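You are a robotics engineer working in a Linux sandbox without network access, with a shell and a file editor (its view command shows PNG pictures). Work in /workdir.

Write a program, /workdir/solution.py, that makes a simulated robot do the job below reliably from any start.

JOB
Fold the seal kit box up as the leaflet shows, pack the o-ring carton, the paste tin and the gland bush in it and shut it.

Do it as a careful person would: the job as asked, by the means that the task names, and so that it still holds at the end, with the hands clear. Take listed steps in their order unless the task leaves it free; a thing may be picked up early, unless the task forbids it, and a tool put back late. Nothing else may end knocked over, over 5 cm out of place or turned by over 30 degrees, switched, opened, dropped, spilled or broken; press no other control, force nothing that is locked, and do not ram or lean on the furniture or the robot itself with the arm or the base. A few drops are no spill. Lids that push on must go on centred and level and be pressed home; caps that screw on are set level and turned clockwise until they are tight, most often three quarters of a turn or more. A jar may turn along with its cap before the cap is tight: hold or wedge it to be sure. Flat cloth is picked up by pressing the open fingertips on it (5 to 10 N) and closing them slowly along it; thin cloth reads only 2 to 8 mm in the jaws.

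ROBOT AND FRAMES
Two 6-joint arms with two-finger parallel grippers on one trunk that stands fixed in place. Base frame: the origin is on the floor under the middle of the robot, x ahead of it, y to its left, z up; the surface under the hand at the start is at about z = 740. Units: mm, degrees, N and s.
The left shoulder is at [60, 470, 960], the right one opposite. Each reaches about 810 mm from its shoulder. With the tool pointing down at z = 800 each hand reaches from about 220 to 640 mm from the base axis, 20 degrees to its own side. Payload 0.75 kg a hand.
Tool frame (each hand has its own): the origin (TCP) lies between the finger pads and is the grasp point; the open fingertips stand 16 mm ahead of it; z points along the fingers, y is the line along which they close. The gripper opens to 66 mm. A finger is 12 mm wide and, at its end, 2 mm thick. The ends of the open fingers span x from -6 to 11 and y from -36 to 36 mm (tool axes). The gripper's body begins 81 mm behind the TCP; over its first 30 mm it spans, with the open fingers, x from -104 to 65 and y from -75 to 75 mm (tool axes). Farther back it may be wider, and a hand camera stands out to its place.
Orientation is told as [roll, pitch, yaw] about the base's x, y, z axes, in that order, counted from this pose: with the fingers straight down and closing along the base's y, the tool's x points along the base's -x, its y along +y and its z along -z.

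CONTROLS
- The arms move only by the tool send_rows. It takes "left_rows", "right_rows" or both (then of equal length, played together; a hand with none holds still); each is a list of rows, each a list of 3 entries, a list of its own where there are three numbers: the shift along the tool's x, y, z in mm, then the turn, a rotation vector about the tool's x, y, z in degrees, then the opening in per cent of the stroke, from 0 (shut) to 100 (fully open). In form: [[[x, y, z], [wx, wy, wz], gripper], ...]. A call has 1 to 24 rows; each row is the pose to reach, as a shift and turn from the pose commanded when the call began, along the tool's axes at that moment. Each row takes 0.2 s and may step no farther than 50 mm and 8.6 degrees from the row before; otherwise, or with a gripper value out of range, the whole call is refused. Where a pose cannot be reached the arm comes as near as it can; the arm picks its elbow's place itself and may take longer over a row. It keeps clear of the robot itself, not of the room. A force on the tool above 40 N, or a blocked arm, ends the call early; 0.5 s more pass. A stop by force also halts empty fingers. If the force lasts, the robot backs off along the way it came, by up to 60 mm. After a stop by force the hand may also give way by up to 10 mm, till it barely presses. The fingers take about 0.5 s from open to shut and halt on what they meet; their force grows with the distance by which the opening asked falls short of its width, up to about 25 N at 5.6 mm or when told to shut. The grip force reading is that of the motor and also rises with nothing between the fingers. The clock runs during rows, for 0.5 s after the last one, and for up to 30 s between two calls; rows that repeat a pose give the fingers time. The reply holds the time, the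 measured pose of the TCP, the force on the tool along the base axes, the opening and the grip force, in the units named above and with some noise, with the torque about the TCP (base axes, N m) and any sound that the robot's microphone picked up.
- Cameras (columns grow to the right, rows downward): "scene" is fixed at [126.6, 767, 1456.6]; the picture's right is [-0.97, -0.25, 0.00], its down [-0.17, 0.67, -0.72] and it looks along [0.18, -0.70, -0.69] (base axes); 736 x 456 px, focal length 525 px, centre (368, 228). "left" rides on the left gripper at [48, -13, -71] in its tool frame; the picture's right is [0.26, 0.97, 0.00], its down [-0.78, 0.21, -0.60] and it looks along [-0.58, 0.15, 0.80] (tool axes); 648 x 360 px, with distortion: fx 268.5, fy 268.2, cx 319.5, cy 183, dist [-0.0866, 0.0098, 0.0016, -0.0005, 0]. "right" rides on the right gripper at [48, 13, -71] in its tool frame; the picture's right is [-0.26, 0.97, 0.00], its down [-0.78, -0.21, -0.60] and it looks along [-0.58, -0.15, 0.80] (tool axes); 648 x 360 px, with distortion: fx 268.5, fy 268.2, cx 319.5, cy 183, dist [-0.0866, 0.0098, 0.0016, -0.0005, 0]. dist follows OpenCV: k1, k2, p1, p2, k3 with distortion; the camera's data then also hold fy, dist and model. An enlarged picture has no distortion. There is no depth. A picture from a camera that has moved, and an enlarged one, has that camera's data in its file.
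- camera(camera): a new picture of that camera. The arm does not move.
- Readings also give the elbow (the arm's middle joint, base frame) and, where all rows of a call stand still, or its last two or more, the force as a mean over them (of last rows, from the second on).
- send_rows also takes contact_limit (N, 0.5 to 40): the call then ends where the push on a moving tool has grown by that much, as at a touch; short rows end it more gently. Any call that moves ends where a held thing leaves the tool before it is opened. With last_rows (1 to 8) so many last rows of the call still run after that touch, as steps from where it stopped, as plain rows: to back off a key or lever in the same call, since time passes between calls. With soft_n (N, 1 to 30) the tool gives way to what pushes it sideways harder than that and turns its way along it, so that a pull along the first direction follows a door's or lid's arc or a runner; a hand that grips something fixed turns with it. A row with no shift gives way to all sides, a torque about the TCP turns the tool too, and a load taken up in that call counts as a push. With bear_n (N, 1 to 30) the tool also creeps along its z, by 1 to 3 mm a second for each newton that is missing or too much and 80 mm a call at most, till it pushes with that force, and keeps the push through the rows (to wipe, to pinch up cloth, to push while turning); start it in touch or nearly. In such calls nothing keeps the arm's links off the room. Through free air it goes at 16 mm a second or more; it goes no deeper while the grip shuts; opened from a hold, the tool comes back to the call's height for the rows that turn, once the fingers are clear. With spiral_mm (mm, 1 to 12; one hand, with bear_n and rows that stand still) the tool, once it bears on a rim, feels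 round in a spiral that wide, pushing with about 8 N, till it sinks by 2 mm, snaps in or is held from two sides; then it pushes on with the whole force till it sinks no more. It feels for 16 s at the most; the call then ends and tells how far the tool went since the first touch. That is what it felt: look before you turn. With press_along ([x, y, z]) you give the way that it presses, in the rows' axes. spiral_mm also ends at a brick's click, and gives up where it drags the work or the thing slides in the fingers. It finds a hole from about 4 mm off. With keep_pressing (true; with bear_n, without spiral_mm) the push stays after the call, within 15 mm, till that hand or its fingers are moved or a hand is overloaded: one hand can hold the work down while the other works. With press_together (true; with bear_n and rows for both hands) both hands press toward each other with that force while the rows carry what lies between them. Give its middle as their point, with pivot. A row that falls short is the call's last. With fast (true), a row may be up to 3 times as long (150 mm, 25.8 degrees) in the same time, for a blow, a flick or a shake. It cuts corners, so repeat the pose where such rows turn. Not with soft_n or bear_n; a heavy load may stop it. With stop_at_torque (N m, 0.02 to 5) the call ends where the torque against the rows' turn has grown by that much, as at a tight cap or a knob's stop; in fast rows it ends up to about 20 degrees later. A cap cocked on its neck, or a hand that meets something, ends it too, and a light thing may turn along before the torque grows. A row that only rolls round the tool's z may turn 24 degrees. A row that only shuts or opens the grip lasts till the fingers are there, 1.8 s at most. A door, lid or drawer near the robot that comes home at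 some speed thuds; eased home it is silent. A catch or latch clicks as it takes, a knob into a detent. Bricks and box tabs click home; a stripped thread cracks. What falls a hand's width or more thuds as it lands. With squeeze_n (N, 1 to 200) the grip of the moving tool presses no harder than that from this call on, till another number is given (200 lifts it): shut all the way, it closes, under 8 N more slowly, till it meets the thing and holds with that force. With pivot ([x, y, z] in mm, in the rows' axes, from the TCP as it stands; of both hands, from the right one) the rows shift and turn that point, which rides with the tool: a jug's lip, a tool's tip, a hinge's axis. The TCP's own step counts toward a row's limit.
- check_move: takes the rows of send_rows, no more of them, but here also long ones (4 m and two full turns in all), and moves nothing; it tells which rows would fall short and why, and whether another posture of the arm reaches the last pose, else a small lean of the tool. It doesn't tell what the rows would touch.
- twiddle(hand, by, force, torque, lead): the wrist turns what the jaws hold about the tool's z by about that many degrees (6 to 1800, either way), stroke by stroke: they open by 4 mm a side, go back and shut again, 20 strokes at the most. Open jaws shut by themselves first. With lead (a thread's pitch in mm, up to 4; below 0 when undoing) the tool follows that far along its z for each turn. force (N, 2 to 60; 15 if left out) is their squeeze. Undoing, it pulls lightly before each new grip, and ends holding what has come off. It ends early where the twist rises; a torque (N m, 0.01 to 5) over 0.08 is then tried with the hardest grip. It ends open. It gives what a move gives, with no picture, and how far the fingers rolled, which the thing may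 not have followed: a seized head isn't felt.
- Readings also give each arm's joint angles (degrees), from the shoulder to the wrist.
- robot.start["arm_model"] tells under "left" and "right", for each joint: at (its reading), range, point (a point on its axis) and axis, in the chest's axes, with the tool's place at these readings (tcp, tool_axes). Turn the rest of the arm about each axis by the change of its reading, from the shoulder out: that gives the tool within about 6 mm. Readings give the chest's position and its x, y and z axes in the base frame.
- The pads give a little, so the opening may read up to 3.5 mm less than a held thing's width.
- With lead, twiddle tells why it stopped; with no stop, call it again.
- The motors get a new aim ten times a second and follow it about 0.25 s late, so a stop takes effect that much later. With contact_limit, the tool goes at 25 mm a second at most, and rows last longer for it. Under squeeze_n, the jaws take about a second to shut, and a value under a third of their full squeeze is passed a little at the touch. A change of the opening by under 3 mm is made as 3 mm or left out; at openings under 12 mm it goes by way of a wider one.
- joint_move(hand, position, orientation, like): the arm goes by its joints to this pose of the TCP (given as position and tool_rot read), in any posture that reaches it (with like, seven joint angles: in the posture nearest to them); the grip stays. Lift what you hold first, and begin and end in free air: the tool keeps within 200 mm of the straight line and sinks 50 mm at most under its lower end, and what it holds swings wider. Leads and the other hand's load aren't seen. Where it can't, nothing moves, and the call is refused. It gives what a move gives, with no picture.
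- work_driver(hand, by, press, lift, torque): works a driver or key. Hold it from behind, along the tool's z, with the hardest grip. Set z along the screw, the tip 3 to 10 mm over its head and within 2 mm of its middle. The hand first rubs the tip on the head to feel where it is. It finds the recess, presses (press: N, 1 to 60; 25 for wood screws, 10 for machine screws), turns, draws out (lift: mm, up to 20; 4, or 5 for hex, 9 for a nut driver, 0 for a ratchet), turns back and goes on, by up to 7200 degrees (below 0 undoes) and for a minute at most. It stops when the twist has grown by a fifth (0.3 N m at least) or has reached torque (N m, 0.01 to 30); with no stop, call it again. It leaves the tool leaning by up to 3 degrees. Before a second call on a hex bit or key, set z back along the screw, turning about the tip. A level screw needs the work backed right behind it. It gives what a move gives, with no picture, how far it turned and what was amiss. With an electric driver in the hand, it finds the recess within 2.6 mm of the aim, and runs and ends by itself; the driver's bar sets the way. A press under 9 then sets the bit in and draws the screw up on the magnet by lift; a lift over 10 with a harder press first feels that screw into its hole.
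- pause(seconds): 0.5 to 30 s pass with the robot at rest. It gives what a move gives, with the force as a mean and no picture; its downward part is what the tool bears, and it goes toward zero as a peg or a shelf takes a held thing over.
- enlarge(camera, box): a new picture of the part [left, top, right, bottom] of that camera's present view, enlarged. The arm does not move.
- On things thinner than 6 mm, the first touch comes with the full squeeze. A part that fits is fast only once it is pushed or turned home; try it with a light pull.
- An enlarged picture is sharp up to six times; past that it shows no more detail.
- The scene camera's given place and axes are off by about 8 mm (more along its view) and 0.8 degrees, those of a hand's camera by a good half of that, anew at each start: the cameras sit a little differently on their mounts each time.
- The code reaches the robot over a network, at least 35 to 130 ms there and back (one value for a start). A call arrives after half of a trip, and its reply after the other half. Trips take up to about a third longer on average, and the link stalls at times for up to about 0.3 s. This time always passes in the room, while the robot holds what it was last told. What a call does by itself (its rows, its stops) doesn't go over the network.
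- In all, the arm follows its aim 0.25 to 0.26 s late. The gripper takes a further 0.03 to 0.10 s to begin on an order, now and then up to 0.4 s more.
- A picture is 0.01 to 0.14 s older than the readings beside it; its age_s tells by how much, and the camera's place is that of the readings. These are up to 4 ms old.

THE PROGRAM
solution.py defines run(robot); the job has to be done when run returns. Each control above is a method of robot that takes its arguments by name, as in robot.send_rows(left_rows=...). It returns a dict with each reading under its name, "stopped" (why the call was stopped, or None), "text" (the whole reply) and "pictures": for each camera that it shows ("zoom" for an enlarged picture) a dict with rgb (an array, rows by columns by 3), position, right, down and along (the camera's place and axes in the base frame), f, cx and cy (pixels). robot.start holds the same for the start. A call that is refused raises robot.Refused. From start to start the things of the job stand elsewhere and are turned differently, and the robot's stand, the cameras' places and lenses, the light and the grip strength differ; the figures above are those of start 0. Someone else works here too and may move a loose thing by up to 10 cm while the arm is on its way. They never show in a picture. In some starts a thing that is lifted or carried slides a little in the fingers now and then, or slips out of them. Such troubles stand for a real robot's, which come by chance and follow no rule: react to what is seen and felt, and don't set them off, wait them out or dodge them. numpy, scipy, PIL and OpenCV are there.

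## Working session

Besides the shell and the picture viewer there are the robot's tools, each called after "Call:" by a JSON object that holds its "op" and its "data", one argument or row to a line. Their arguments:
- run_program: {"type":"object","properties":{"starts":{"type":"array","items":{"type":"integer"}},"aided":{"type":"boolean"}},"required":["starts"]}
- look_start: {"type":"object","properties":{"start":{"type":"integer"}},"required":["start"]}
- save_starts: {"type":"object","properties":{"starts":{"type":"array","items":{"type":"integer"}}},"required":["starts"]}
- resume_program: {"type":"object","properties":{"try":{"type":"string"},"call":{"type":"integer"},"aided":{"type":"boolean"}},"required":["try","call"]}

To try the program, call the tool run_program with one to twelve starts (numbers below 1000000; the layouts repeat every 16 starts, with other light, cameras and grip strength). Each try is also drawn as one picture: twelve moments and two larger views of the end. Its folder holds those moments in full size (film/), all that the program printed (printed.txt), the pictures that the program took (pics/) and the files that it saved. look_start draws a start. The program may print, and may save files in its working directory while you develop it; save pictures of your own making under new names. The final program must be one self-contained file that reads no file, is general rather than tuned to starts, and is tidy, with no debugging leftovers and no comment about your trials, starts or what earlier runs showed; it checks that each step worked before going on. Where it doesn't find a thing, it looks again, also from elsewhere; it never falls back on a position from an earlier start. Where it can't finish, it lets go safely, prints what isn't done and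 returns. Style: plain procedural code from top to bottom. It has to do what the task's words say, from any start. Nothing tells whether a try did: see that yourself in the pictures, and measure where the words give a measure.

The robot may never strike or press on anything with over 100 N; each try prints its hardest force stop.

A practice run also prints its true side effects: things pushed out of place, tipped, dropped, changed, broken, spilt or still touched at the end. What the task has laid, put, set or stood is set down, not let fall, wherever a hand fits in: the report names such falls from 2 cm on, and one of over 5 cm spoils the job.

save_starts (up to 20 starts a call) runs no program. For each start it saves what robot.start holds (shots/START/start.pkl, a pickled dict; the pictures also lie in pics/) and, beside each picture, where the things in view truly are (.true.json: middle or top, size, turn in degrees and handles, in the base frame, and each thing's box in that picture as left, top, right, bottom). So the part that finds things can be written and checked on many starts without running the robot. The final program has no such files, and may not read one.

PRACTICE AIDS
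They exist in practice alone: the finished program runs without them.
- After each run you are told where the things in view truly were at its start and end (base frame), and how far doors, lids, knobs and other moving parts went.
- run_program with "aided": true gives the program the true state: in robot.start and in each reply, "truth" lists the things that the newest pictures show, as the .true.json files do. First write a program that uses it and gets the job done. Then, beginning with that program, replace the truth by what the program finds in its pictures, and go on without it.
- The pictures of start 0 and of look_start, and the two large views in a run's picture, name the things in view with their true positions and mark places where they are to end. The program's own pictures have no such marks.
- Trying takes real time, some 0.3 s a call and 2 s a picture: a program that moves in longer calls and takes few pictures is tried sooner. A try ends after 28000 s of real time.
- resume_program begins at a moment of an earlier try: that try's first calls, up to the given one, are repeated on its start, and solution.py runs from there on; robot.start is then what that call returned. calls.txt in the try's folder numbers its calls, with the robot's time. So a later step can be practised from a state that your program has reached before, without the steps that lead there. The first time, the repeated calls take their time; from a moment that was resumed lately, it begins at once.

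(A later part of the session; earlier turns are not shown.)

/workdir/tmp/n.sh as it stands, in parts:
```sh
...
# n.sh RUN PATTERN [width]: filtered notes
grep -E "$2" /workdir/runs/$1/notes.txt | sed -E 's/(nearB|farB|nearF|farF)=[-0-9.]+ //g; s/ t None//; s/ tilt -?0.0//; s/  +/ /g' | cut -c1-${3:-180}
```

```bash
cd /workdir; cat tmp/n.sh; ls runs | tail -12; for s in 120 119; do echo == $s; grep -n -E "MARK raised" runs/069_start$s/notes.txt; awk '/MARK raised/{p=1} p{print; n++} n>62{exit}' runs/069_start$s/notes.txt | sed -E 's/(nearB|farB|back|lid|flap|nearW|farW)=[-0-9.]+ ?//g' | cut -c1-210; done
```

```text
#!/bin/bash
# n.sh RUN PATTERN [width]: filtered notes
grep -E "$2" /workdir/runs/$1/notes.txt | sed -E 's/(nearB|farB|nearF|farF)=[-0-9.]+ //g; s/ t None//; s/ tilt -?0.0//; s/  +/ /g' | cut -c1-${3:-180}
064_start105
064_start98
065_start103
066_start103
067_start98
068_start0
069_start114
069_start116
069_start118
069_start119
069_start120
069_start121
== 120
99:MARK raised call 311 t None
MARK raised call 311 t None
drag to [360.  60.] 20 by far left
far pinch: width 1.9 depth 14 front=45.0 inner=30.2 nearF=88.5 near=86.5 farF=88.6 far=89.0 top=1.4 box [375.0, 207.0, 741.0] 7.0 t0
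fits far 2 [(344, 0.73)]
look 16 far call 324 t None clear 0.73 box [359.4  59.7 740. ] 19.6 tilt -0.0 near=87 far=87 nearF=90 farF=92 front=45 inner=34 || OFF -0.2 0.2 0.1 farF:92/88 inner:34/30
#329 over r at [  2.6 -81.9  73. ] err [ 2.6 -6.8  1.3] F [-8.7 -5.4  1.9] w 33.9 | front=85.2 inner=34.5 nearF=89.0 near=86.5 farF=89.2 far=88.2 top=3.1 box [357.0, 59.0, 741.0] 19.0 t0
#330 f6 r at [  0.1 -73.3  68.2] err [ 0.1 -1.4 -1.9] F [-6.4 -7.   4.4] w 33.9 | front=90.5 inner=45.0 nearF=90.3 near=86.5 farF=90.2 far=88.2 top=7.5 box [357.0, 59.0, 741.0] 19.0 t0
#331 f9 r at [  0.3 -70.5  64.9] err [ 0.3 -2.7 -2.1] F [-7.  -7.8  7.7] w 33.9 | front=90.5 inner=57.5 nearF=90.3 near=86.5 farF=90.2 far=88.2 top=12.6 box [357.0, 59.0, 741.0] 19.0 t0
#332 f11 r at [  0.4 -67.6  58.9] err [ 0.4 -2.8 -3.9] F [-6.2 -8.1  9.7] w 34.2 | front=90.5 inner=65.4 nearF=90.4 near=86.5 farF=90.2 far=88.2 top=29.0 box [357.0, 59.0, 741.0] 19.0 t0
#333 f12 r at [ -4.4 -60.1  49.5] err [-4.4  2.8 -8.7] F [-3.9 -2.1  6.8] w 34.6 | front=88.2 inner=64.9 nearF=89.4 near=86.5 farF=89.5 far=88.2 top=52.5 box [357.0, 59.0, 741.0] 19.0 t0
#334 f13 r at [ -6.3 -60.9  40.8] err [ -6.3   1.2 -12.7] F [-1.  -0.3  5.6] w 34.6 | front=87.0 inner=66.2 nearF=89.3 near=87.0 farF=89.3 far=88.2 top=68.1 box [357.0, 59.0, 741.0] 19.0 t0
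#335 down r at [ -4.3 -72.   31.5] err [-4.3 -1.8 -3.4] F [-11.9  -5.6   6.2] w 27.2 | front=87.5 inner=70.7 nearF=89.4 near=87.3 farF=89.4 far=88.2 top=70.5 box [357.0, 59.0, 741.0] 19.0 t0
stopped: stopped in row 2 (right hand): the held thing left the tool; the commanded pose is now the measured one
#337 down r at [ -1.  -70.3  31.7] err [-1.  -2.5  2.8] F [-14.6  -8.9   0.7] w 26.9 | front=89.4 inner=71.7 nearF=91.3 near=87.5 farF=89.6 far=88.2 top=69.5 box [357.0, 60.0, 741.0] 20.0 t0
#338 down r at [  1.3 -69.5  30.7] err [ 1.3 -1.8  8.7] F [-15.6 -10.9   4.6] w 26.9 | front=90.5 inner=71.7 nearF=92.7 near=87.7 farF=90.9 far=88.3 top=71.3 box [358.0, 60.0, 741.0] 20.0 t0
stopped: stopped in row 3 (right hand): the held thing left the tool; the commanded pose is now the measured one
#340 down r at [  6.6 -69.9  23.5] err [ 6.6 -1.9  8.5] F [-0.4 -2.   6. ] w 25.3 | front=89.6 inner=80.0 nearF=89.7 near=88.4 farF=89.6 far=88.6 top=73.6 box [358.0, 61.0, 741.0] 20.0 t0
#341 sink0 r at [  6.5 -70.   22.8] err [ 6.5 -2.   7.8] F [-1.5 -1.8  4.4] w 25.3 | front=89.6 inner=80.1 nearF=89.7 near=88.4 farF=89.6 far=88.6 top=73.6 box [358.0, 61.0, 741.0] 20.0 t0
#342 sink5 r at [ -3.4 -70.7   7.4] err [-3.4 -2.7 -7.6] F [5.5 3.2 1.6] w 25.0 | front=88.4 inner=85.6 nearF=89.5 near=88.4 farF=89.5 far=88.6 top=76.4 box [358.0, 61.0, 741.0] 20.0 t0
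#343 up3 r at [ -3.7 -77.5   7.5] err [ -3.7  -9.5 -10.5] F [ 4.1  0.  -6.8] w 8.3 | front=90.1 inner=110.5 nearF=89.7 near=88.5 farF=89.7 far=88.6 top=69.6 box [358.0, 61.0, 742.0] 20.0 t0
#345 seat6 r at [ -2.9 -78.    7. ] err [ 0.4 -0.9 -0.4] F [-2.2 -0.5 10.3] w 8.3 | front=90.0 inner=110.5 nearF=89.6 near=88.5 farF=89.6 far=88.6 top=69.6 box [358.0, 61.0, 741.0] 20.0 t0
#346 seat10 r at [ -2.8 -78.    7. ] err [ 0.5 -0.9 -0.4] F [-4.7 -0.6 14.3] w 8.3 | front=90.0 inner=110.5 nearF=89.6 near=88.5 farF=89.6 far=88.6 top=69.6 box [358.0, 61.0, 741.0] 20.0 t0
#347 seat14 r at [ -2.8 -78.1   6.9] err [ 0.5 -1.  -0.5] F [ 2.4  2.3 18.6] w 8.3 | front=90.0 inner=109.8 nearF=89.6 near=88.5 farF=89.6 far=88.6 top=70.3 box [358.0, 61.0, 741.0] 20.0 t0
#348 seat17 r at [ -2.8 -78.2   6.8] err [ 0.5 -1.1 -0.6] F [-0.5  1.1 19.6] w 8.3 | front=90.0 inner=108.9 nearF=89.6 near=88.5 farF=89.6 far=88.6 top=71.3 box [358.0, 61.0, 741.0] 20.0 t0
#349 seat20 r at [ -2.6 -78.5   6.4] err [ 0.7 -1.4 -1. ] F [ 2.6  2.6 22.9] w 8.3 | front=89.9 inner=107.6 nearF=89.6 near=88.5 farF=89.6 far=88.6 top=72.6 box [358.0, 61.0, 741.0] 20.0 t0
#350 seat23 r at [ -2.6 -78.5   6.1] err [ 0.7 -1.4 -1.3] F [-3.7 -1.4 25.4] w 8.3 | front=89.9 inner=105.8 nearF=89.6 near=88.5 farF=89.6 far=88.6 top=74.4 box [358.0, 61.0, 741.0] 20.0 t0
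#351 seat26 r at [ -3.5 -78.3   3.9] err [-0.2 -1.2 -3.5] F [-2.2 -0.2 26.6] w 9.0 | front=89.8 inner=105.0 nearF=89.6 near=88.6 farF=89.6 far=88.6 top=75.1 box [358.0, 61.0, 741.0] 20.0 t0
#352 seat29 r at [ -3.4 -78.3   3.9] err [-0.1 -1.2 -3.5] F [-5.1 -2.9 30.3] w 9.0 | front=89.8 inner=105.0 nearF=89.6 near=88.6 farF=89.6 far=88.6 top=75.1 box [358.0, 61.0, 741.0] 20.0 t0
catch up right True 1.8 0.2
catch up left True 7.2 1.0
fits inner 2 [(304, 0.75), (252, 0.74), (289, 0.7)]
look 17 inner call 362 t None clear 0.75 box [360.2  61.6 740. ] 20.5 tilt -0.0 near=90 far=90 nearF=90 farF=90 front=90 top=90 inner=90 || OFF -0.3 -0.2 0.2 top:90/74 inner:90/105
MARK sprung call 362 t None
#369 upright r at [  0.9 -58.7  60.2] err [ 0.9 -3.  -0. ] F [-9.6 -5.3  1.2] w 65.9 | front=89.7 inner=105.2 nearF=89.6 near=88.6 farF=89.6 far=88.6 top=73.7 box [358.0, 61.0, 741.0] 20.0 t0
#370 again r at [  0.4 -59.   56.4] err [ 0.4 -2.8  0.1] F [-8.6 -4.2  2.9] w 62.7 | front=89.7 inner=105.4 nearF=89.6 near=88.6 farF=89.6 far=88.6 top=73.5 box [358.0, 61.0, 741.0] 20.0 t0
#371 again r at [ -1.1 -60.4  50.2] err [-1.1 -3.1 -2.4] F [-8.4 -4.7  2.4] w 57.0 | front=89.7 inner=105.6 nearF=89.6 near=88.6 farF=89.6 far=88.6 top=73.3 box [358.0, 61.0, 741.0] 20.0 t0
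#372 again r at [ -1.9 -62.2  45.2] err [-1.9 -3.7 -3.8] F [-8.4 -4.4  2.2] w 51.5 | front=89.7 inner=105.7 nearF=89.6 near=88.5 farF=89.6 far=88.6 top=73.2 box [358.0, 61.0, 741.0] 20.0 t0
#373 again r at [ -2.1 -63.9  41.2] err [-2.1 -3.9 -4.4] F [-7.8 -3.9  2.3] w 48.6 | front=89.7 inner=105.8 nearF=89.6 near=88.5 farF=89.6 far=88.6 top=73.1 box [358.0, 61.0, 741.0] 20.0 t0
#374 again r at [ -2.8 -66.4  36.4] err [-2.8 -4.7 -5.9] F [-10.1  -4.    1.2] w 42.6 | front=89.7 inner=105.8 nearF=89.6 near=88.5 farF=89.6 far=88.6 top=73.1 box [358.0, 61.0, 741.0] 20.0 t0
#375 again r at [ -2.5 -68.7  31.3] err [-2.5 -5.3 -7.9] F [-9.3 -5.2  1.7] w 36.5 | front=89.7 inner=105.8 nearF=89.6 near=88.5 farF=89.6 far=88.6 top=73.1 box [358.0, 61.0, 741.0] 20.0 t0
#376 again r at [ -3.4 -70.4  27.3] err [-3.4 -5.2 -9. ] F [-7.2 -3.9  1.1] w 32.6 | front=89.7 inner=105.8 nearF=89.6 near=88.5 farF=89.6 far=88.6 top=73.1 box [358.0, 61.0, 741.0] 20.0 t0
#377 again r at [ -4.7 -72.4  23.7] err [-4.7 -5.1 -9.9] F [-10.8  -5.7   1.5] w 29.4 | front=89.7 inner=105.8 nearF=89.6 near=88.5 farF=89.6 far=88.6 top=73.1 box [358.0, 61.0, 741.0] 20.0 t0
#378 down r at [ -1.8 -71.4  25.7] err [-1.8 -3.6 -3.3] F [-10.1  -6.1   3.1] w 25.6 | front=89.7 inner=105.8 nearF=89.6 near=88.5 farF=89.6 far=88.6 top=73.1 box [358.0, 61.0, 741.0] 20.0 t0
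#379 down r at [ -0.6 -71.3  22.4] err [-0.6 -3.7 -1.9] F [-7.1 -5.1  2.1] w 25.6 | front=89.7 inner=105.8 nearF=89.6 near=88.5 farF=89.6 far=88.6 top=73.1 box [358.0, 61.0, 741.0] 20.0 t0
#380 down r at [  0.3 -71.3  19.6] err [ 0.3 -3.6 -0.1] F [-11.   -8.3   2. ] w 25.6 | front=89.7 inner=105.8 nearF=89.6 near=88.5 farF=89.6 far=88.6 top=73.1 box [358.0, 61.0, 741.0] 20.0 t0
#381 down r at [  0.5 -71.3  16.1] err [ 0.5 -3.3  1.1] F [-12.1  -8.5   3. ] w 25.6 | front=89.7 inner=105.8 nearF=89.6 near=88.5 farF=89.6 far=88.6 top=73.1 box [358.0, 61.0, 741.0] 20.0 t0
#382 sink0 r at [  0.6 -71.3  16.1] err [ 0.6 -3.3  1.1] F [-11.4  -8.    1.4] w 25.6 | front=89.7 inner=105.8 nearF=89.6 near=88.5 farF=89.6 far=88.6 top=73.1 box [358.0, 61.0, 741.0] 20.0 t0
#383 up3 r at [  2.6 -78.2  16.3] err [  2.6 -10.2  -1.7] F [-2.6 -3.6 -0.3] w 8.3 | front=90.3 inner=107.3 nearF=89.8 near=88.5 farF=89.8 far=88.5 top=73.0 box [358.0, 62.0, 742.0] 21.0 t0
#385 seat6 r at [  2.8 -78.6  16.2] err [ 0.1 -0.6 -0. ] F [-3.7 -1.3  7.5] w 8.6 | front=89.9 inner=107.3 nearF=89.6 near=88.5 farF=89.6 far=88.5 top=72.8 box [358.0, 62.0, 741.0] 21.0 t0
#386 seat10 r at [  2.9 -78.7  16.2] err [ 0.1 -0.8 -0. ] F [-5.1 -1.6 12.3] w 8.6 | front=89.9 inner=107.3 nearF=89.6 near=88.5 farF=89.6 far=88.5 top=72.9 box [358.0, 62.0, 741.0] 21.0 t0
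#387 seat14 r at [  3.  -78.6  14.5] err [ 0.2 -0.6 -1.7] F [ 3.6  5.  13.7] w 9.0 | front=89.8 inner=107.0 nearF=89.6 near=88.5 farF=89.6 far=88.5 top=73.2 box [358.0, 62.0, 741.0] 21.0 t0
#388 seat17 r at [  0.6 -78.8   8.2] err [-2.2 -0.9 -8.1] F [ 4.9  4.3 12. ] w 9.0 | front=89.8 inner=106.4 nearF=89.6 near=88.5 farF=89.6 far=88.5 top=73.8 box [358.0, 62.0, 741.0] 21.0 t0
#389 seat20 r at [ -0.7 -79.    4.7] err [ -3.4  -1.  -11.6] F [ 9.2  7.8 11. ] w 9.0 | front=89.8 inner=106.2 nearF=89.6 near=88.5 farF=89.6 far=88.5 top=74.0 box [358.0, 62.0, 741.0] 21.0 t0
#390 seat23 r at [ -1.2 -78.8   3.7] err [ -3.9  -0.9 -12.6] F [ 5.4  5.1 15.6] w 9.0 | front=89.8 inner=106.2 nearF=89.6 near=88.5 farF=89.6 far=88.5 top=74.0 box [358.0, 62.0, 741.0] 21.0 t0
#391 seat26 r at [ -1.1 -78.8   3.7] err [ -3.8  -0.9 -12.6] F [ 1.9  3.1 18.3] w 9.0 | front=89.8 inner=106.2 nearF=89.6 near=88.5 farF=89.6 far=88.5 top=74.0 box [358.0, 62.0, 741.0] 21.0 t0
#392 seat29 r at [ -1.1 -78.9   3.7] err [ -3.8  -1.  -12.6] F [ 7.9  6.6 22.8] w 9.0 | front=89.8 inner=106.2 nearF=89.6 near=88.5 farF=89.6 far=88.5 top=74.0 box [358.0, 62.0, 741.0] 21.0 t0
fits inner 2 [(294, 0.74), (368, 0.78), (365, 0.78)]
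look 18 inner call 400 t None clear 0.78 box [360.9  62.2 740. ] 20.6 tilt -0.0 near=89 far=87 nearF=91 farF=93 front=54 top=5 inner=99 || OFF -0.1 0.3 0.0 farF:93/89 top:5/42 inner:99/64
MARK sprung call 400 t None
#407 upright r at [  2.5 -61.9  58.9] err [ 2.5 -6.2 -1.3] F [-10.4  -7.5   3.1] w 65.9 | front=84.5 inner=64.1 nearF=89.1 near=88.5 farF=89.2 far=88.5 top=42.5 box [359.0, 62.0, 741.0] 21.0 t0
#408 again r at [  3.3 -62.2  54.7] err [ 3.3 -6.  -1.7] F [-8.8 -5.9  3.9] w 63.4 | front=84.1 inner=64.1 nearF=89.1 near=88.4 farF=89.1 far=88.5 top=42.5 box [359.0, 62.0, 741.0] 21.0 t0
#409 again r at [  3.2 -65.   50.5] err [ 3.2 -7.7 -2.1] F [-9.8 -5.8  2.4] w 56.6 | front=82.3 inner=64.1 nearF=89.0 near=88.4 farF=89.0 far=88.5 top=42.5 box [359.0, 62.0, 741.0] 21.0 t0
#410 again r at [  2.3 -67.1  45. ] err [ 2.3 -8.6 -4. ] F [-9.1 -7.2  2.9] w 51.8 | front=80.4 inner=64.1 nearF=88.8 near=88.4 farF=88.8 far=88.5 top=42.4 box [359.0, 62.0, 741.0] 21.0 t0
== 119
122:MARK raised call 362 t None
MARK raised call 362 t None
drag to [330. 140.] 14 by far left
far pinch: width 2.1 depth 14 front=51.4 inner=21.8 nearF=88.3 near=87.7 farF=88.9 far=86.2 top=1.4 box [377.0, 238.0, 741.0] -4.0 t0
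fits far 2 [(298, 0.73)]
look 20 far call 372 t None clear 0.73 box [330.5 141.3 740. ] 13.2 tilt -0.0 near=88 far=86 nearF=88 farF=89 front=52 inner=22 || OFF -0.9 0.5 -0.4 
drag to [315.5 141.3] 13 by far left
far pinch: width 2.1 depth 14 front=50.3 inner=21.7 nearF=88.1 near=87.7 farF=88.9 far=85.4 top=1.3 box [331.0, 140.0, 741.0] 13.0 t0
fits far 2 [(301, 0.73)]
look 21 far call 382 t None clear 0.73 box [316.2 143.  740. ] 12.8 tilt -0.0 near=88 far=84 nearF=88 farF=89 front=51 inner=22 || OFF -1.2 0.8 -0.4 
#389 over r at [  6.1 -81.7  72.6] err [ 1.8 -3.4 -0.8] F [-6.  -9.3  3.1] w 33.6 | front=90.5 inner=22.8 nearF=90.0 near=87.7 farF=90.1 far=85.3 top=3.1 box [317.0, 141.0, 741.0] 13.0 t0
#390 f6 r at [  6.1 -77.   70.1] err [ 1.8 -2.1 -2.3] F [-4.2 -9.1  5.3] w 33.6 | front=90.6 inner=34.6 nearF=90.1 near=87.7 farF=90.6 far=85.3 top=10.3 box [317.0, 141.0, 741.0] 13.0 t0
#391 f9 r at [  6.1 -72.7  66.8] err [ 1.8 -2.4 -3.1] F [ -3.2 -10.5   9.4] w 33.6 | front=90.8 inner=43.3 nearF=97.3 near=87.5 farF=95.7 far=85.2 top=19.6 box [317.0, 141.0, 741.0] 13.0 t0
#392 f11 r at [  6.2 -69.3  61.9] err [ 1.8 -2.8 -4.3] F [-2.8 -9.   9.5] w 34.0 | front=90.8 inner=43.3 nearF=98.3 near=87.5 farF=96.3 far=85.1 top=39.9 box [317.0, 141.0, 741.0] 13.0 t0
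#393 f12 r at [  6.  -67.7  56.3] err [ 1.6 -3.8 -5.6] F [-1.6 -6.8 10.3] w 34.2 | front=90.8 inner=42.9 nearF=98.3 near=87.5 farF=95.9 far=85.1 top=60.5 box [317.0, 141.0, 741.0] 13.0 t0
#394 f13 r at [  6.6 -64.6  53.9] err [ 2.3 -2.2 -3.4] F [-2.8 -4.8 13.3] w 34.6 | front=90.8 inner=47.2 nearF=98.3 near=87.5 farF=95.5 far=85.5 top=61.4 box [317.0, 141.0, 741.0] 13.0 t0
#395 f14 r at [  2.4 -65.1  39.8] err [ -1.9  -3.  -12.6] F [3.4 2.3 6.1] w 35.1 | front=87.8 inner=50.6 nearF=89.5 near=89.4 farF=89.5 far=89.4 top=89.4 box [317.0, 142.0, 741.0] 13.0 t0
#396 down r at [  1.3 -73.5  31.4] err [-3.1 -2.9 -4.5] F [-6.1 -8.7  6.1] w 26.7 | front=88.7 inner=47.3 nearF=89.5 near=89.4 farF=89.5 far=89.4 top=92.7 box [317.0, 142.0, 741.0] 13.0 t0
#397 down r at [  3.1 -71.9  29. ] err [-1.3 -3.8 -1. ] F [-10.1 -14.1   8.3] w 26.7 | front=90.5 inner=48.4 nearF=91.5 near=89.9 farF=91.5 far=89.9 top=94.7 box [317.0, 142.0, 741.0] 13.0 t0
#398 down r at [  5.3 -71.6  25.1] err [ 0.9 -3.8  2.1] F [-11.3 -14.5   8.4] w 26.9 | front=90.5 inner=51.1 nearF=91.3 near=90.1 farF=91.3 far=90.1 top=96.6 box [317.0, 142.0, 741.0] 13.0 t0
#399 down r at [  7.6 -71.8  21.7] err [ 3.2 -3.8  5.6] F [-10.  -14.6   8.6] w 26.0 | front=90.5 inner=55.0 nearF=91.1 near=90.2 farF=91.2 far=90.2 top=97.7 box [317.0, 142.0, 741.0] 13.0 t0
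#400 sink0 r at [  7.7 -71.7  21.6] err [ 3.3 -3.7  5.5] F [ -9.7 -14.4   7.6] w 26.0 | front=90.5 inner=55.0 nearF=91.0 near=90.2 farF=91.0 far=90.2 top=97.6 box [317.0, 142.0, 741.0] 13.0 t0
#401 up3 r at [  7.6 -73.7  21.7] err [ 3.2 -5.7  2.6] F [-3.8 -8.3 -1. ] w 21.8 | front=90.0 inner=62.1 nearF=89.6 near=90.0 farF=89.6 far=90.0 top=96.0 box [317.0, 142.0, 741.0] 13.0 t0
#402 up7 r at [  7.5 -74.5  22.8] err [ 3.2 -6.5 -0.3] F [-10.2 -17.4  -8.2] w 20.6 | front=88.8 inner=65.8 nearF=89.5 near=89.9 farF=89.5 far=89.9 top=94.5 box [317.0, 142.0, 742.0] 13.0 t0
#403 up11 r at [  7.6 -74.2  22.2] err [ 3.3 -6.2 -4.9] F [ 5.2  3.8 -9.7] w 20.6 | front=89.2 inner=67.6 nearF=89.6 near=89.9 farF=89.6 far=89.9 top=92.9 box [317.0, 142.0, 742.0] 13.0 t0
#404 up15 r at [  7.6 -75.2  24.3] err [ 3.2 -7.2 -6.7] F [ -1.7  -5.1 -11.7] w 17.6 | front=89.5 inner=82.7 nearF=89.6 near=89.4 farF=89.6 far=89.3 top=82.3 box [317.0, 142.0, 742.0] 13.0 t1
#405 up19 r at [  7.6 -76.   24.2] err [  3.2  -8.  -10.9] F [  6.7   6.6 -13.9] w 16.2 | front=89.5 inner=89.4 nearF=89.6 near=89.3 farF=89.6 far=89.0 top=78.1 box [317.0, 142.0, 742.0] 13.0 t1
#406 up23 r at [  7.6 -79.4  25.3] err [  3.2 -11.4 -13.8] F [ 10.1  10.8 -14.6] w 8.4 | front=90.4 inner=110.4 nearF=89.9 near=88.8 farF=89.9 far=88.5 top=69.6 box [317.0, 143.0, 742.0] 13.0 t1
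  SOUND 408 heard: click, click
#408 seat6 r at [  7.9 -79.9  22.5] err [ 0.1 -1.1 -2.9] F [-3.6 -4.3  7.4] w 8.8 | front=89.6 inner=100.0 nearF=89.6 near=88.8 farF=89.6 far=88.7 top=80.4 box [317.0, 143.0, 741.0] 13.0 t0
fits inner 2 [(272, 0.74), (217, 0.72), (236, 0.65)]
look 22 inner call 417 t None clear 0.74 box [316.1 143.4 740. ] 13.0 tilt -0.0 near=90 far=90 nearF=90 farF=90 front=90 top=90 inner=90 || OFF -1.4 -0.2 -0.2 top:90/80 inner:90/99
#420 ridge0 l at [ -1.6 -76.3  56.6] err [-1.6  0.7 -0.7] F [-0.2  0.   1.6] w 0.0 | front=89.5 inner=98.8 nearF=89.6 near=88.8 farF=89.6 far=88.7 top=80.3 box [317.0, 143.0, 742.0] 13.0 t0
#421 ridge5 l at [ -1.4 -75.5  54.6] err [-1.4  1.5 -2.7] F [ 0.5 -3.9  9.3] w 0.0 | front=89.5 inner=98.8 nearF=89.6 near=88.8 farF=89.6 far=88.7 top=80.3 box [317.0, 143.0, 742.0] 13.0 t0
#422 ridge10 l at [ -1.4 -75.4  54.6] err [-1.4  1.6 -2.7] F [-1.2 -1.9 12.6] w 0.0 | front=89.6 inner=98.7 nearF=89.6 near=88.8 farF=89.7 far=88.7 top=80.4 box [317.0, 143.0, 741.0] 13.0 t0
#423 ridge15 l at [ -1.4 -74.2  53.9] err [-1.4  2.8 -3.4] F [-1.6  2.2 17. ] w 0.0 | front=90.5 inner=93.8 nearF=90.5 near=89.0 farF=90.7 far=89.0 top=85.4 box [317.0, 143.0, 742.0] 13.0 t0
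#424 ridge20 l at [ -1.4 -74.1  53.5] err [-1.4  2.9 -3.8] F [-0.5  0.  21.6] w 0.0 | front=90.5 inner=90.3 nearF=90.4 near=89.2 farF=90.5 far=89.2 top=88.8 box [317.0, 143.0, 742.0] 13.0 t0
#425 ridge24 l at [ -1.3 -74.2  53.4] err [-1.3  2.8 -3.9] F [ 0.5 -2.2 28.3] w 0.0 | front=90.4 inner=89.4 nearF=90.2 near=89.2 farF=90.3 far=89.2 top=89.8 box [317.0, 143.0, 742.0] 13.0 t0
#426 ridge28 l at [ -1.3 -74.1  53.4] err [-1.3  2.9 -3.9] F [-0.   0.7 29.1] w 0.0 | front=90.5 inner=89.2 nearF=90.3 near=89.3 farF=90.5 far=89.3 top=90.0 box [317.0, 143.0, 742.0] 13.0 t0
#427 held l at [ -1.3 -74.1  53.4] err [-1.3  2.9 -3.9] F [ 0.2  1.1 30.5] w 0.0 | front=90.5 inner=89.1 nearF=90.3 near=89.3 farF=90.5 far=89.3 top=90.1 box [317.0, 143.0, 742.0] 13.0 t0
fits inner 2 [(278, 0.74), (206, 0.66), (244, 0.66)]
look 23 inner call 432 t None clear 0.74 box [316.5 143.5 740. ] 13.0 tilt -0.0 near=90 far=90 nearF=90 farF=90 front=90 top=90 inner=90 || OFF -1.0 -0.2 -0.2 
MARK fold_front call 432 t None
drag to [390. 110.] -9 by far left
far pinch: width 2.1 depth 14 front=89.4 inner=89.1 nearF=89.6 near=89.3 farF=89.6 far=89.3 top=90.1 box [316.0, 143.0, 742.0] 13.0 t0
fits far 2 [(310, 0.75)]
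look 24 far call 442 t None clear 0.75 box [389.2 111.2 740. ] -9.3 tilt -0.0 near=90 far=90 nearF=90 farF=90 front=90 top=90 inner=90 || OFF -0.9 -1.8 -0.3 
rock: width 8.6 front=89.5 inner=90.1 nearF=89.6 near=89.3 farF=89.6 far=89.3 top=90.4 box [390.0, 113.0, 742.0] -9.0 t0
held 9.0 front=90.5 inner=90.2 nearF=90.0 near=89.3 farF=90.0 far=89.3 top=90.4 box [406.0, 208.0, 824.0] -9.0 t91
rocked 8.6 front=89.9 inner=90.6 nearF=89.6 near=89.3 farF=89.6 far=89.3 top=90.0 box [396.0, 152.0, 807.0] -9.0 t53
fits back 2 [(285, 0.76), (107, 0.58)]
look 25 back call 454 t None clear 0.76 box [393.4 137.6 792.3] -9.3 tilt 39.5 near=90 far=90 nearF=90 farF=90 front=90 top=90 inner=90 || OFF -0.5 -1.1 -0.2 
MARK fold_back call 454 t None
caught 48.9 of 46.5 slant -2.8 skated False near=89.3 farF=89.6 far=89.3 box [395.0, 139.0, 794.0] -9.0 t40 [ 0.4  0.2 -3.5]
far wing left (1, 14) stroke: width 29.4 False near=89.3 farF=89.6 far=89.3 box [394.0, 138.0, 793.0] -9.0 t40
caught 47.2 of 46.5 slant -2.8 skated False near=89.3 farF=89.6 far=89.3 box [395.0, 138.0, 793.0] -9.0 t39 [-0.7  0.4 -3. ]
far wing left (1, 14) stroke: width 38.2 True near=89.3 farF=89.6 far=89.3 box [395.0, 137.0, 793.0] -7.0 t39
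fits far wing 2 [(274, 0.77)]
look 26 far wing call 470 t None clear 0.77 box [394.6 135.7 790.8] -7.3 tilt 38.2 near=90 far=90 nearF=90 farF=90 front=90 top=90 inner=90 || OFF -0.2 -0.8 -0.2 
far wing pinch: width 5.5 depth 11 near=89.3 farF=89.6 far=89.3 box [382.0, 137.0, 794.0] -6.0 t38
pressed 10 7.1 152.8 [-5.3  1.3 12.7] near=89.3 far=89.3 top=88.9 box [394.0, 137.0, 792.0] -7.0 t38
pressed 8.5 7.1 153.2 [-2.4 -0.6  6. ] near=89.3 far=89.3 top=88.9 box [394.0, 137.0, 792.0] -7.0 t38
pressed 6.9 6.5 150.7 [ 0.  -0.4 -0.9] near=89.3 far=89.3 top=88.9 box [394.0, 137.0, 792.0] -7.0 t38
pressed 6.6 5.9 148.7 [ 1.6 -1.1  1.4] near=89.3 far=89.3 top=88.9 box [393.0, 137.0, 792.0] -8.0 t38
```

```bash
cd /workdir; for s in 121 118; do echo == $s; awk '/MARK raised/{p=1} p{print; n++} n>56{exit}' runs/069_start$s/notes.txt | sed -E 's/(nearB|farB|back|lid|flap|nearW|farW)=[-0-9.]+ ?//g; s/ box \[.*//; s/  +/ /g' | cut -c1-170; done
```

```text
== 121
MARK raised call 285 t None
drag to [390. 80.] 26 by far left
far pinch: width 1.9 depth 14 front=48.4 inner=26.2 nearF=88.4 near=85.3 farF=88.4 far=84.6 top=1.4
fits far 2 [(289, 0.73)]
look 14 far call 296 t None clear 0.73
#302 over r at [ 7. -82.7 80.1] err [ 2.6 -5.4 6.9] F [-8.4 -4.8 2. ] w 33.8 | front=84.0 inner=28.5 nearF=88.8 near=85.3 farF=88.6 far=83.8 top=2.6
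#303 f6 r at [ 1.5 -70.3 75.8] err [-2.9 3.6 3.8] F [-7. -5.6 2.2] w 33.8 | front=90.5 inner=36.1 nearF=90.4 near=85.3 farF=90.5 far=83.8 top=6.4
#304 f9 r at [ 1.2 -65. 70.3] err [-3.2 4.4 1. ] F [-5.9 -6.2 5.2] w 33.8 | front=90.6 inner=49.9 nearF=90.7 near=85.3 farF=90.8 far=83.8 top=11.6
#305 f11 r at [ 1.1 -62.7 66.3] err [-3.3 3.3 0.9] F [-2.6 -4.5 7.8] w 34.1 | front=90.6 inner=59.8 nearF=92.0 near=85.3 farF=91.6 far=83.8 top=14.9
#306 f12 r at [ 1.3 -61.8 60.3] err [-3.1 1.8 -0.6] F [-2.4 -2. 7.5] w 34.4 | front=90.6 inner=77.0 nearF=92.0 near=85.3 farF=91.5 far=83.8 top=14.9
#307 f13 r at [ 0.4 -62.2 51.9] err [-4. 0.1 -4.4] F [-0.7 -2. 6.9] w 34.4 | front=90.6 inner=102.8 nearF=92.0 near=85.3 farF=91.5 far=83.8 top=13.8
#308 f14 r at [ -2.9 -61.2 44.3] err [-7.3 1.1 -7.2] F [1.7 1.5 7.7] w 34.7 | front=89.7 inner=117.5 nearF=89.6 near=85.3 farF=89.5 far=83.9 top=12.8
#309 down r at [ 0.9 -71.1 36.3] err [-3.5 -0.4 0.4] F [-12.8 -5.6 5.6] w 26.4 | front=90.0 inner=122.5 nearF=89.6 near=85.3 farF=89.6 far=84.5 top=9.8
stopped: stopped in row 2 (right hand): the held thing left the tool; the commanded pose is now the measured one
#311 down r at [ 6.2 -71.4 40.6] err [ 1.9 -3.3 10.6] F [-12.4 -7.3 2.3] w 26.4 | front=88.8 inner=121.7 nearF=89.5 near=85.9 farF=89.5 far=85.5 top=8.0
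#312 down r at [ 8.8 -69.7 41. ] err [ 4.4 -1.9 17.9] F [-11.9 -7.5 3.4] w 26.4 | front=90.5 inner=121.9 nearF=90.0 near=85.9 farF=90.1 far=85.5 top=8.0
#313 down r at [ 12.5 -70.6 39.3] err [ 8.2 -2.6 23.2] F [-13.2 -9.9 5.5] w 23.9 | front=90.5 inner=127.8 nearF=90.0 near=85.9 farF=90.0 far=85.6 top=8.8
#314 sink0 r at [ 12.7 -70.6 39.2] err [ 8.3 -2.6 23.1] F [-9.5 -7.2 5.4] w 23.9 | front=90.5 inner=127.8 nearF=90.0 near=85.9 farF=90.0 far=85.6 top=8.8
#315 sink5 r at [ 12.2 -70.9 37.2] err [ 7.8 -2.9 21.1] F [4.6 1.5 8.4] w 23.9 | front=90.4 inner=127.9 nearF=90.0 near=85.9 farF=89.9 far=85.8 top=11.8
#316 sink10 r at [ 10.6 -70.6 33.4] err [ 6.2 -2.6 17.3] F [ 5.8 2.6 10.2] w 24.2 | front=90.4 inner=127.6 nearF=89.9 near=86.1 farF=89.9 far=86.0 top=16.0
#317 sink14 r at [ 7.9 -70.8 26.1] err [ 3.6 -2.8 10. ] F [ 4.9 3. 11.4] w 24.5 | front=90.4 inner=126.6 nearF=89.9 near=86.4 farF=89.9 far=86.4 top=24.0
#318 sink18 r at [ 0. -70.9 11.2] err [-4.3 -2.9 -4.9] F [4.7 2.7 7.2] w 24.2 | front=90.4 inner=124.6 nearF=89.9 near=86.9 farF=89.9 far=86.8 top=35.1
#319 up3 r at [ -1.7 -77.3 8.3] err [ -6.1 -9.3 -10.8] F [ 15.7 6.6 -15.8] w 8.1 | front=90.6 inner=122.5 nearF=90.0 near=87.5 farF=90.0 far=87.5 top=56.8
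#321 seat6 r at [ -4.1 -77.9 6.1] err [-2.9 -1.1 -2.1] F [10.1 6. -4.2] w 8.7 | front=90.5 inner=120.1 nearF=90.0 near=87.8 farF=90.0 far=87.8 top=59.4
#322 seat10 r at [ -4.3 -78. 6. ] err [-3.1 -1.2 -2.2] F [11. 6.3 -0.2] w 8.7 | front=90.5 inner=119.9 nearF=90.0 near=87.8 farF=90.0 far=87.8 top=59.5
#323 seat14 r at [ -4.6 -78.1 6. ] err [-3.4 -1.3 -2.2] F [-0.7 1.9 1.8] w 8.7 | front=90.5 inner=119.7 nearF=90.0 near=87.8 farF=90.0 far=87.8 top=59.8
#324 seat17 r at [ -4.7 -78.1 6. ] err [-3.5 -1.3 -2.3] F [7.5 3.7 7.6] w 8.7 | front=90.5 inner=119.5 nearF=90.0 near=87.9 farF=90.0 far=87.9 top=60.0
#325 seat20 r at [ -4.6 -78.1 6. ] err [-3.4 -1.3 -2.2] F [15. 8.3 9.9] w 8.7 | front=90.5 inner=119.2 nearF=90.0 near=87.9 farF=90.0 far=87.9 top=60.3
#326 seat23 r at [ -4.6 -78.2 5.9] err [-3.5 -1.4 -2.4] F [10.3 5.9 11.9] w 8.7 | front=90.5 inner=119.0 nearF=90.0 near=87.9 farF=90.0 far=87.9 top=60.5
#327 seat26 r at [ -5.8 -78.1 4.2] err [-4.6 -1.4 -4.1] F [ 8.6 5. 13.3] w 8.7 | front=90.5 inner=118.8 nearF=90.0 near=87.9 farF=90.0 far=87.9 top=60.7
#328 seat29 r at [ -5.8 -78.1 4.1] err [-4.6 -1.4 -4.2] F [12.7 7.2 18.7] w 8.7 | front=90.5 inner=118.8 nearF=90.0 near=88.0 farF=90.0 far=88.0 top=60.7
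catch up right True 4.9 1.4
catch up left True 5.9 0.9
fits inner 2 [(241, 0.71), (319, 0.75), (231, 0.72)]
look 15 inner call 338 t None clear 0.75
MARK sprung call 338 t None
#345 upright r at [ 10.6 -69. 59.1] err [ 6.3 -12.6 -2. ] F [-9.2 -5.1 2.8] w 66.0 | front=75.7 inner=75.5 nearF=88.4 near=87.9 farF=88.4 far=87.9 top=34.3
#346 again r at [ 9.5 -68.1 55. ] err [ 5.1 -11.3 -2.2] F [-8.4 -4.8 2.2] w 63.2 | front=76.7 inner=75.5 nearF=88.4 near=87.9 farF=88.4 far=87.9 top=34.3
#347 again r at [ 9.6 -69.7 49.6] err [ 5.2 -11.8 -3.9] F [-4.1 -4. 2.1] w 56.7 | front=76.0 inner=75.5 nearF=88.4 near=87.9 farF=88.4 far=87.9 top=34.3
#348 again r at [ 8.6 -71.1 44.3] err [ 4.3 -11.9 -5.7] F [-9.5 -5.2 2. ] w 51.1 | front=75.0 inner=75.5 nearF=88.4 near=87.9 farF=88.4 far=87.9 top=34.2
#349 again r at [ 7.5 -71.8 40.6] err [ 3.1 -11.2 -5.9] F [-8. -5.2 2.4] w 45.3 | front=76.3 inner=80.6 nearF=88.4 near=87.9 farF=88.4 far=87.9 top=35.1
#350 again r at [ 7.6 -72.6 37.7] err [ 3.2 -10.4 -5.5] F [-8.7 -5. 4. ] w 41.2 | front=76.9 inner=86.1 nearF=88.5 near=88.6 farF=88.5 far=88.6 top=36.1
#351 again r at [ 7.2 -71.9 34.8] err [ 2.8 -8.1 -5.4] F [-0.8 -3.1 4.2] w 37.5 | front=80.4 inner=94.7 nearF=89.0 near=89.3 farF=89.0 far=89.3 top=33.3
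#352 again r at [ 7. -72.7 33.5] err [ 2.6 -7. -3.8] F [-6. -3.2 4.5] w 33.2 | front=82.6 inner=99.7 nearF=89.1 near=89.4 farF=89.1 far=89.4 top=32.6
#353 again r at [ 7.3 -73.1 30.4] err [ 2.9 -5.5 -4.2] F [ 0.6 -1.2 4.5] w 28.2 | front=86.2 inner=108.7 nearF=89.4 near=89.4 farF=89.4 far=89.4 top=33.5
#354 down r at [ 7.1 -73.5 27.6] err [ 2.7 -5.4 -2.4] F [-9.6 -4.6 4.5] w 25.1 | front=87.5 inner=107.9 nearF=89.4 near=89.4 farF=89.4 far=89.4 top=42.2
#355 down r at [ 7.5 -73.1 24.7] err [ 3.1 -5.4 -0.7] F [-9.3 -6. 3.8] w 25.1 | front=87.8 inner=107.8 nearF=89.5 near=89.4 farF=89.5 far=89.4 top=44.9
#356 down r at [ 8. -72.6 21.9] err [ 3.7 -4.7 1.2] F [-9.1 -6.2 3.9] w 25.1 | front=88.1 inner=109.0 nearF=89.5 near=89.4 farF=89.5 far=89.4 top=46.0
#357 down r at [ 9.1 -72.7 18.7] err [ 4.7 -4.7 2.6] F [-9.6 -7.2 3.7] w 25.1 | front=88.5 inner=110.8 nearF=89.5 near=89.4 farF=89.5 far=89.4 top=46.7
#358 sink0 r at [ 9.1 -72.6 18.2] err [ 4.7 -4.6 2.1] F [-8.5 -7.6 3.7] w 25.1 | front=88.5 inner=110.9 nearF=89.5 near=89.4 farF=89.5 far=89.4 top=46.7
#359 up3 r at [ 9.4 -79.1 17.4] err [ 5. -11.1 -1.7] F [-1.5 -4.5 -5.3] w 8.1 | front=90.6 inner=122.1 nearF=90.0 near=89.3 farF=90.0 far=89.4 top=57.2
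#361 seat6 r at [ 9.6 -79.1 17.1] err [ 0.2 -0.3 -0.3] F [-5.3 -1.9 9.7] w 8.4 | front=90.5 inner=119.6 nearF=90.0 near=89.4 farF=90.0 far=89.4 top=59.8
#362 seat10 r at [ 9.5 -79.3 16.4] err [ 0.1 -0.5 -1. ] F [-4.1 -1.4 13.3] w 8.4 | front=90.5 inner=119.2 nearF=90.0 near=89.4 farF=90.0 far=89.4 top=60.3
#363 seat14 r at [ 7.8 -79.5 10.1] err [-1.5 -0.6 -7.4] F [ 3.4 2.9 12.2] w 9.0 | front=90.5 inner=119.0 nearF=90.0 near=89.4 farF=90.0 far=89.4 top=60.5
#364 seat17 r at [ 6.2 -79.7 5.2] err [ -3.1 -0.8 -12.2] F [ 7.8 4.8 12.4] w 9.0 | front=90.5 inner=118.9 nearF=90.0 near=89.4 farF=90.0 far=89.4 top=60.7
#365 seat20 r at [ 5.6 -79.4 4. ] err [ -3.7 -0.6 -13.4] F [ 6.6 4.4 14.3] w 8.7 | front=90.5 inner=118.8 nearF=90.0 near=89.4 farF=90.0 far=89.4 top=60.7
#366 seat23 r at [ 5.6 -79.6 3.9] err [ -3.8 -0.7 -13.5] F [-0.2 0.5 17.7] w 8.7 | front=90.5 inner=118.8 nearF=90.0 near=89.4 farF=90.0 far=89.4 top=60.7
== 118
MARK raised call 303 t None
drag to [345. 60.] 20 by far left
far pinch: width 1.8 depth 14 front=50.9 inner=23.2 nearF=88.2 near=89.0 farF=88.7 far=82.4 top=1.4
fits far 2 [(325, 0.77)]
look 15 far call 313 t None clear 0.77
#318 over r at [ 2. -81.9 72.3] err [ 2. -4.3 -0. ] F [-8.8 -5.8 2. ] w 33.8 | front=89.0 inner=23.1 nearF=89.5 near=89.0 farF=89.4 far=81.4 top=1.7
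#319 f6 r at [ 1.7 -75.2 69.5] err [ 1.7 -1. -1.8] F [-4.6 -7.8 5.8] w 33.8 | front=90.6 inner=34.9 nearF=90.1 near=89.0 farF=90.9 far=81.4 top=8.2
#320 f9 r at [ 1.8 -71. 66.1] err [ 1.8 -1.4 -2.6] F [-5.8 -7. 8.5] w 33.8 | front=90.8 inner=46.6 nearF=96.5 near=88.8 farF=92.5 far=81.4 top=14.2
#321 f11 r at [ 1.8 -67.4 61.3] err [ 1.8 -1.5 -3.7] F [-4.4 -6.9 8.8] w 34.0 | front=90.9 inner=49.8 nearF=99.5 near=88.8 farF=93.8 far=81.4 top=29.6
#322 f12 r at [ 1.9 -65.5 57.3] err [ 1.9 -2.2 -3.3] F [ 0.6 -4.3 12.3] w 34.3 | front=91.2 inner=49.8 nearF=107.1 near=88.6 farF=96.3 far=81.7 top=43.0
#323 f13 r at [ 1.9 -65.2 56.3] err [ 1.9 -3.3 0.3] F [-6.7 -8. 17.6] w 34.0 | front=91.2 inner=53.0 nearF=108.8 near=88.6 farF=96.3 far=82.2 top=44.0
#324 f14 r at [ 2.2 -65.3 54.6] err [ 2.2 -3.6 3.4] F [-3.7 -6.2 21.8] w 34.5 | front=91.1 inner=58.9 nearF=106.9 near=88.6 farF=95.7 far=82.8 top=44.6
#325 f16 r at [ 2.9 -64. 48.6] err [ 2.9 -1.3 2.2] F [ 2.9 2.1 20.1] w 35.4 | front=90.8 inner=81.9 nearF=99.1 near=88.7 farF=93.4 far=83.4 top=40.0
#326 f19 r at [ -2.7 -61. 38.3] err [-2.7 1.7 -8.1] F [ 7.9 6.1 14.4] w 35.6 | front=88.5 inner=97.9 nearF=89.5 near=88.7 farF=89.6 far=84.3 top=39.3
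#327 down r at [ -6.2 -71.9 30. ] err [-6.2 -1.6 -4.9] F [-11.8 -7.2 7.1] w 27.4 | front=89.5 inner=101.8 nearF=89.6 near=88.7 farF=90.5 far=85.0 top=39.2
#328 down r at [ -3.2 -71.1 27.3] err [-3.2 -3.2 -1.6] F [-12.3 -8.7 6.4] w 27.4 | front=90.5 inner=104.5 nearF=90.0 near=88.7 farF=91.6 far=85.5 top=39.7
#329 down r at [ -0.1 -71. 24. ] err [-0.1 -3.3 2. ] F [-12.4 -9.2 6.2] w 27.4 | front=90.5 inner=108.2 nearF=90.0 near=88.7 farF=91.3 far=85.8 top=40.2
stopped: stopped in row 3 (right hand): the held thing left the tool; the commanded pose is now the measured one
#331 down r at [ 2.3 -71.4 19.9] err [ 2.3 -3.4 4.9] F [-10.9 -9.1 6.1] w 26.0 | front=90.4 inner=112.5 nearF=89.9 near=88.7 farF=90.9 far=86.4 top=41.0
#332 sink0 r at [ 2.6 -71.3 19.4] err [ 2.6 -3.3 4.4] F [-9.7 -8.7 6.1] w 26.0 | front=90.4 inner=112.8 nearF=89.9 near=88.7 farF=90.9 far=86.5 top=41.0
#333 up3 r at [ 3.6 -78. 18.8] err [ 3.6 -10. 0.8] F [-0.3 -4.9 -1.9] w 10.6 | front=90.6 inner=124.7 nearF=90.0 near=88.8 farF=90.0 far=87.2 top=50.3
#334 up7 r at [ 3.9 -79. 19. ] err [ 3.9 -11. -3. ] F [ 2. -2.5 -6.5] w 8.1 | front=90.6 inner=121.8 nearF=90.0 near=88.9 farF=90.0 far=87.6 top=57.5
#336 seat6 r at [ 4.1 -79. 18.8] err [ 0.1 -0.2 -0.2] F [-5.7 -2.9 10.2] w 8.5 | front=90.5 inner=119.7 nearF=90.0 near=88.9 farF=90.0 far=87.8 top=59.7
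#337 seat10 r at [ 3.9 -79.2 18.4] err [-0. -0.4 -0.6] F [-0.7 -0.2 13.5] w 8.5 | front=90.5 inner=119.2 nearF=90.0 near=88.9 farF=90.0 far=87.8 top=60.3
#338 seat14 r at [ 3.9 -79.2 15.7] err [-0.1 -0.4 -3.3] F [ 3.1 3.7 14.8] w 8.7 | front=90.5 inner=119.0 nearF=90.0 near=89.0 farF=90.0 far=87.9 top=60.6
#339 seat17 r at [ 1.8 -79.2 8.7] err [ -2.2 -0.4 -10.3] F [ 2.2 2.6 11.6] w 8.7 | front=90.5 inner=118.7 nearF=90.0 near=89.0 farF=90.0 far=87.9 top=60.8
#340 seat20 r at [ 0.9 -79.2 6.5] err [ -3.1 -0.4 -12.5] F [ 7.3 7.1 13.6] w 9.0 | front=90.5 inner=118.6 nearF=90.0 near=89.0 farF=90.0 far=87.9 top=60.9
#341 seat23 r at [ -0.5 -79.4 3. ] err [ -4.5 -0.6 -15.9] F [10.1 9.2 13.9] w 8.7 | front=90.5 inner=118.5 nearF=90.0 near=89.0 farF=90.0 far=88.0 top=61.0
#342 seat26 r at [ -0.6 -79.5 3.1] err [ -4.5 -0.7 -15.9] F [ 5.9 5.8 17.2] w 8.7 | front=90.5 inner=118.5 nearF=90.0 near=89.0 farF=90.0 far=88.0 top=61.0
#343 seat29 r at [ -0.6 -79.5 3. ] err [ -4.6 -0.7 -15.9] F [-0.4 0.6 18.3] w 8.7 | front=90.5 inner=118.5 nearF=90.0 near=89.0 farF=90.0 far=88.0 top=61.0
catch up right True 1.9 0.5
catch up left True 5.5 1.1
fits inner 2 [(263, 0.73), (346, 0.78), (345, 0.78)]
look 16 inner call 353 t None clear 0.78
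MARK sprung call 353 t None
#359 upright r at [ 3.5 -62.7 58.8] err [ 3.5 -7. -1.4] F [-7.7 -6.4 2.1] w 66.0 | front=85.4 inner=69.6 nearF=89.3 near=88.9 farF=89.2 far=87.9 top=34.5
#360 again r at [ 4.2 -63.1 55. ] err [ 4.2 -6.9 -1.4] F [-7.6 -6.3 2.9] w 63.2 | front=84.8 inner=69.6 nearF=89.2 near=88.9 farF=89.1 far=87.9 top=34.5
#361 again r at [ 3.9 -66.2 49.8] err [ 3.9 -8.9 -2.8] F [-6.6 -6.1 1.8] w 56.6 | front=81.8 inner=69.6 nearF=89.0 near=88.9 farF=88.8 far=87.9 top=34.5
#362 again r at [ 3.7 -67.7 46.1] err [ 3.7 -9.1 -2.9] F [-7.1 -6.5 1.9] w 52.2 | front=81.0 inner=69.6 nearF=88.9 near=88.9 farF=88.8 far=87.9 top=34.5
#363 again r at [ 3.2 -68.6 41.3] err [ 3.2 -8.6 -4.2] F [-4. -4.3 3.1] w 44.4 | front=83.7 inner=72.6 nearF=89.1 near=88.9 farF=89.0 far=87.9 top=35.0
#364 again r at [ 2.6 -69.6 37.4] err [ 2.6 -8. -4.9] F [-6. -6. 3.2] w 41.4 | front=83.7 inner=79.0 nearF=89.1 near=88.9 farF=89.0 far=87.9 top=37.7
#365 again r at [ 2.4 -71.1 33.8] err [ 2.4 -7.7 -5.4] F [-7.1 -5.5 3.3] w 36.1 | front=84.5 inner=85.7 nearF=89.2 near=88.9 farF=89.1 far=87.9 top=40.9
#366 again r at [ 2.2 -72.6 31.8] err [ 2.2 -7.3 -4.5] F [-6.5 -4.5 4.6] w 31.5 | front=84.9 inner=92.6 nearF=89.2 near=88.9 farF=89.1 far=88.1 top=42.7
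#367 again r at [ 1.8 -73.5 28.2] err [ 1.8 -6.2 -5.4] F [-6.1 -5.4 4.4] w 27.8 | front=86.4 inner=99.4 nearF=89.3 near=88.9 farF=89.3 far=88.7 top=44.7
#368 down r at [ 1.4 -73.5 26.8] err [ 1.4 -5.7 -2.2] F [-8.6 -7.1 3.5] w 25.5 | front=87.2 inner=102.9 nearF=89.4 near=88.9 farF=89.4 far=88.9 top=45.9
#369 down r at [ 2.2 -72.8 24.8] err [ 2.2 -5.2 0.5] F [-9.2 -9.2 4.9] w 25.8 | front=87.5 inner=103.3 nearF=89.4 near=88.9 farF=89.4 far=88.9 top=47.6
#370 down r at [ 3.7 -72.8 21.9] err [ 3.7 -5.1 2.2] F [-8.9 -8.3 5. ] w 25.8 | front=87.8 inner=105.3 nearF=89.5 near=88.9 farF=89.4 far=88.9 top=48.1
#371 down r at [ 4.9 -72.2 18.6] err [ 4.9 -4.2 3.6] F [-10. -8.7 4.7] w 25.8 | front=89.7 inner=106.8 nearF=89.6 near=88.9 farF=89.6 far=88.9 top=48.6
#372 sink0 r at [ 5. -72.1 18.4] err [ 5. -4.1 3.4] F [-9. -9.3 4. ] w 25.5 | front=89.7 inner=106.8 nearF=89.6 near=88.9 farF=89.6 far=88.9 top=48.6
#373 up3 r at [ 5.8 -80. 18.1] err [ 5.8 -12. 0.1] F [-0.2 -5.3 -2.8] w 8.3 | front=90.6 inner=122.4 nearF=90.0 near=89.0 farF=90.0 far=88.9 top=56.9
#375 seat6 r at [ 6.1 -80. 18. ] err [ 0.4 -0.3 -0.1] F [0.6 1.2 8.7] w 8.5 | front=90.5 inner=119.5 nearF=90.0 near=89.0 farF=90.0 far=89.0 top=60.0
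#376 seat10 r at [ 6. -79.7 17. ] err [ 0.2 -0. -1.1] F [ 4.6 3.4 14.1] w 8.5 | front=90.5 inner=119.1 nearF=90.0 near=89.1 farF=90.0 far=89.0 top=60.4
#377 seat14 r at [ 5.5 -80.1 13.4] err [-0.3 -0.4 -4.7] F [ 5.5 4.2 12.1] w 8.7 | front=90.5 inner=118.8 nearF=90.0 near=89.1 farF=90.0 far=89.0 top=60.7
#378 seat17 r at [ 4.3 -80.2 9.8] err [-1.5 -0.6 -8.4] F [ 6.5 6.4 13.5] w 9.0 | front=90.5 inner=118.7 nearF=90.0 near=89.1 farF=90.0 far=89.0 top=60.8
#379 seat20 r at [ 1.7 -80.2 3.5] err [ -4.1 -0.5 -14.7] F [ 0.9 3.6 12.6] w 9.0 | front=90.5 inner=118.6 nearF=90.0 near=89.1 farF=90.0 far=89.0 top=61.0
#380 seat23 r at [ 1.7 -80.3 3.2] err [ -4.1 -0.7 -15. ] F [10.8 8.3 15.4] w 8.7 | front=90.5 inner=118.5 nearF=90.0 near=89.1 farF=90.0 far=89.0 top=61.0
#381 seat26 r at [ 1.7 -80.3 3.2] err [ -4.1 -0.7 -15. ] F [ 0.5 2.5 16.1] w 8.7 | front=90.5 inner=118.5 nearF=90.0 near=89.1 farF=90.0 far=89.0 top=61.0
```

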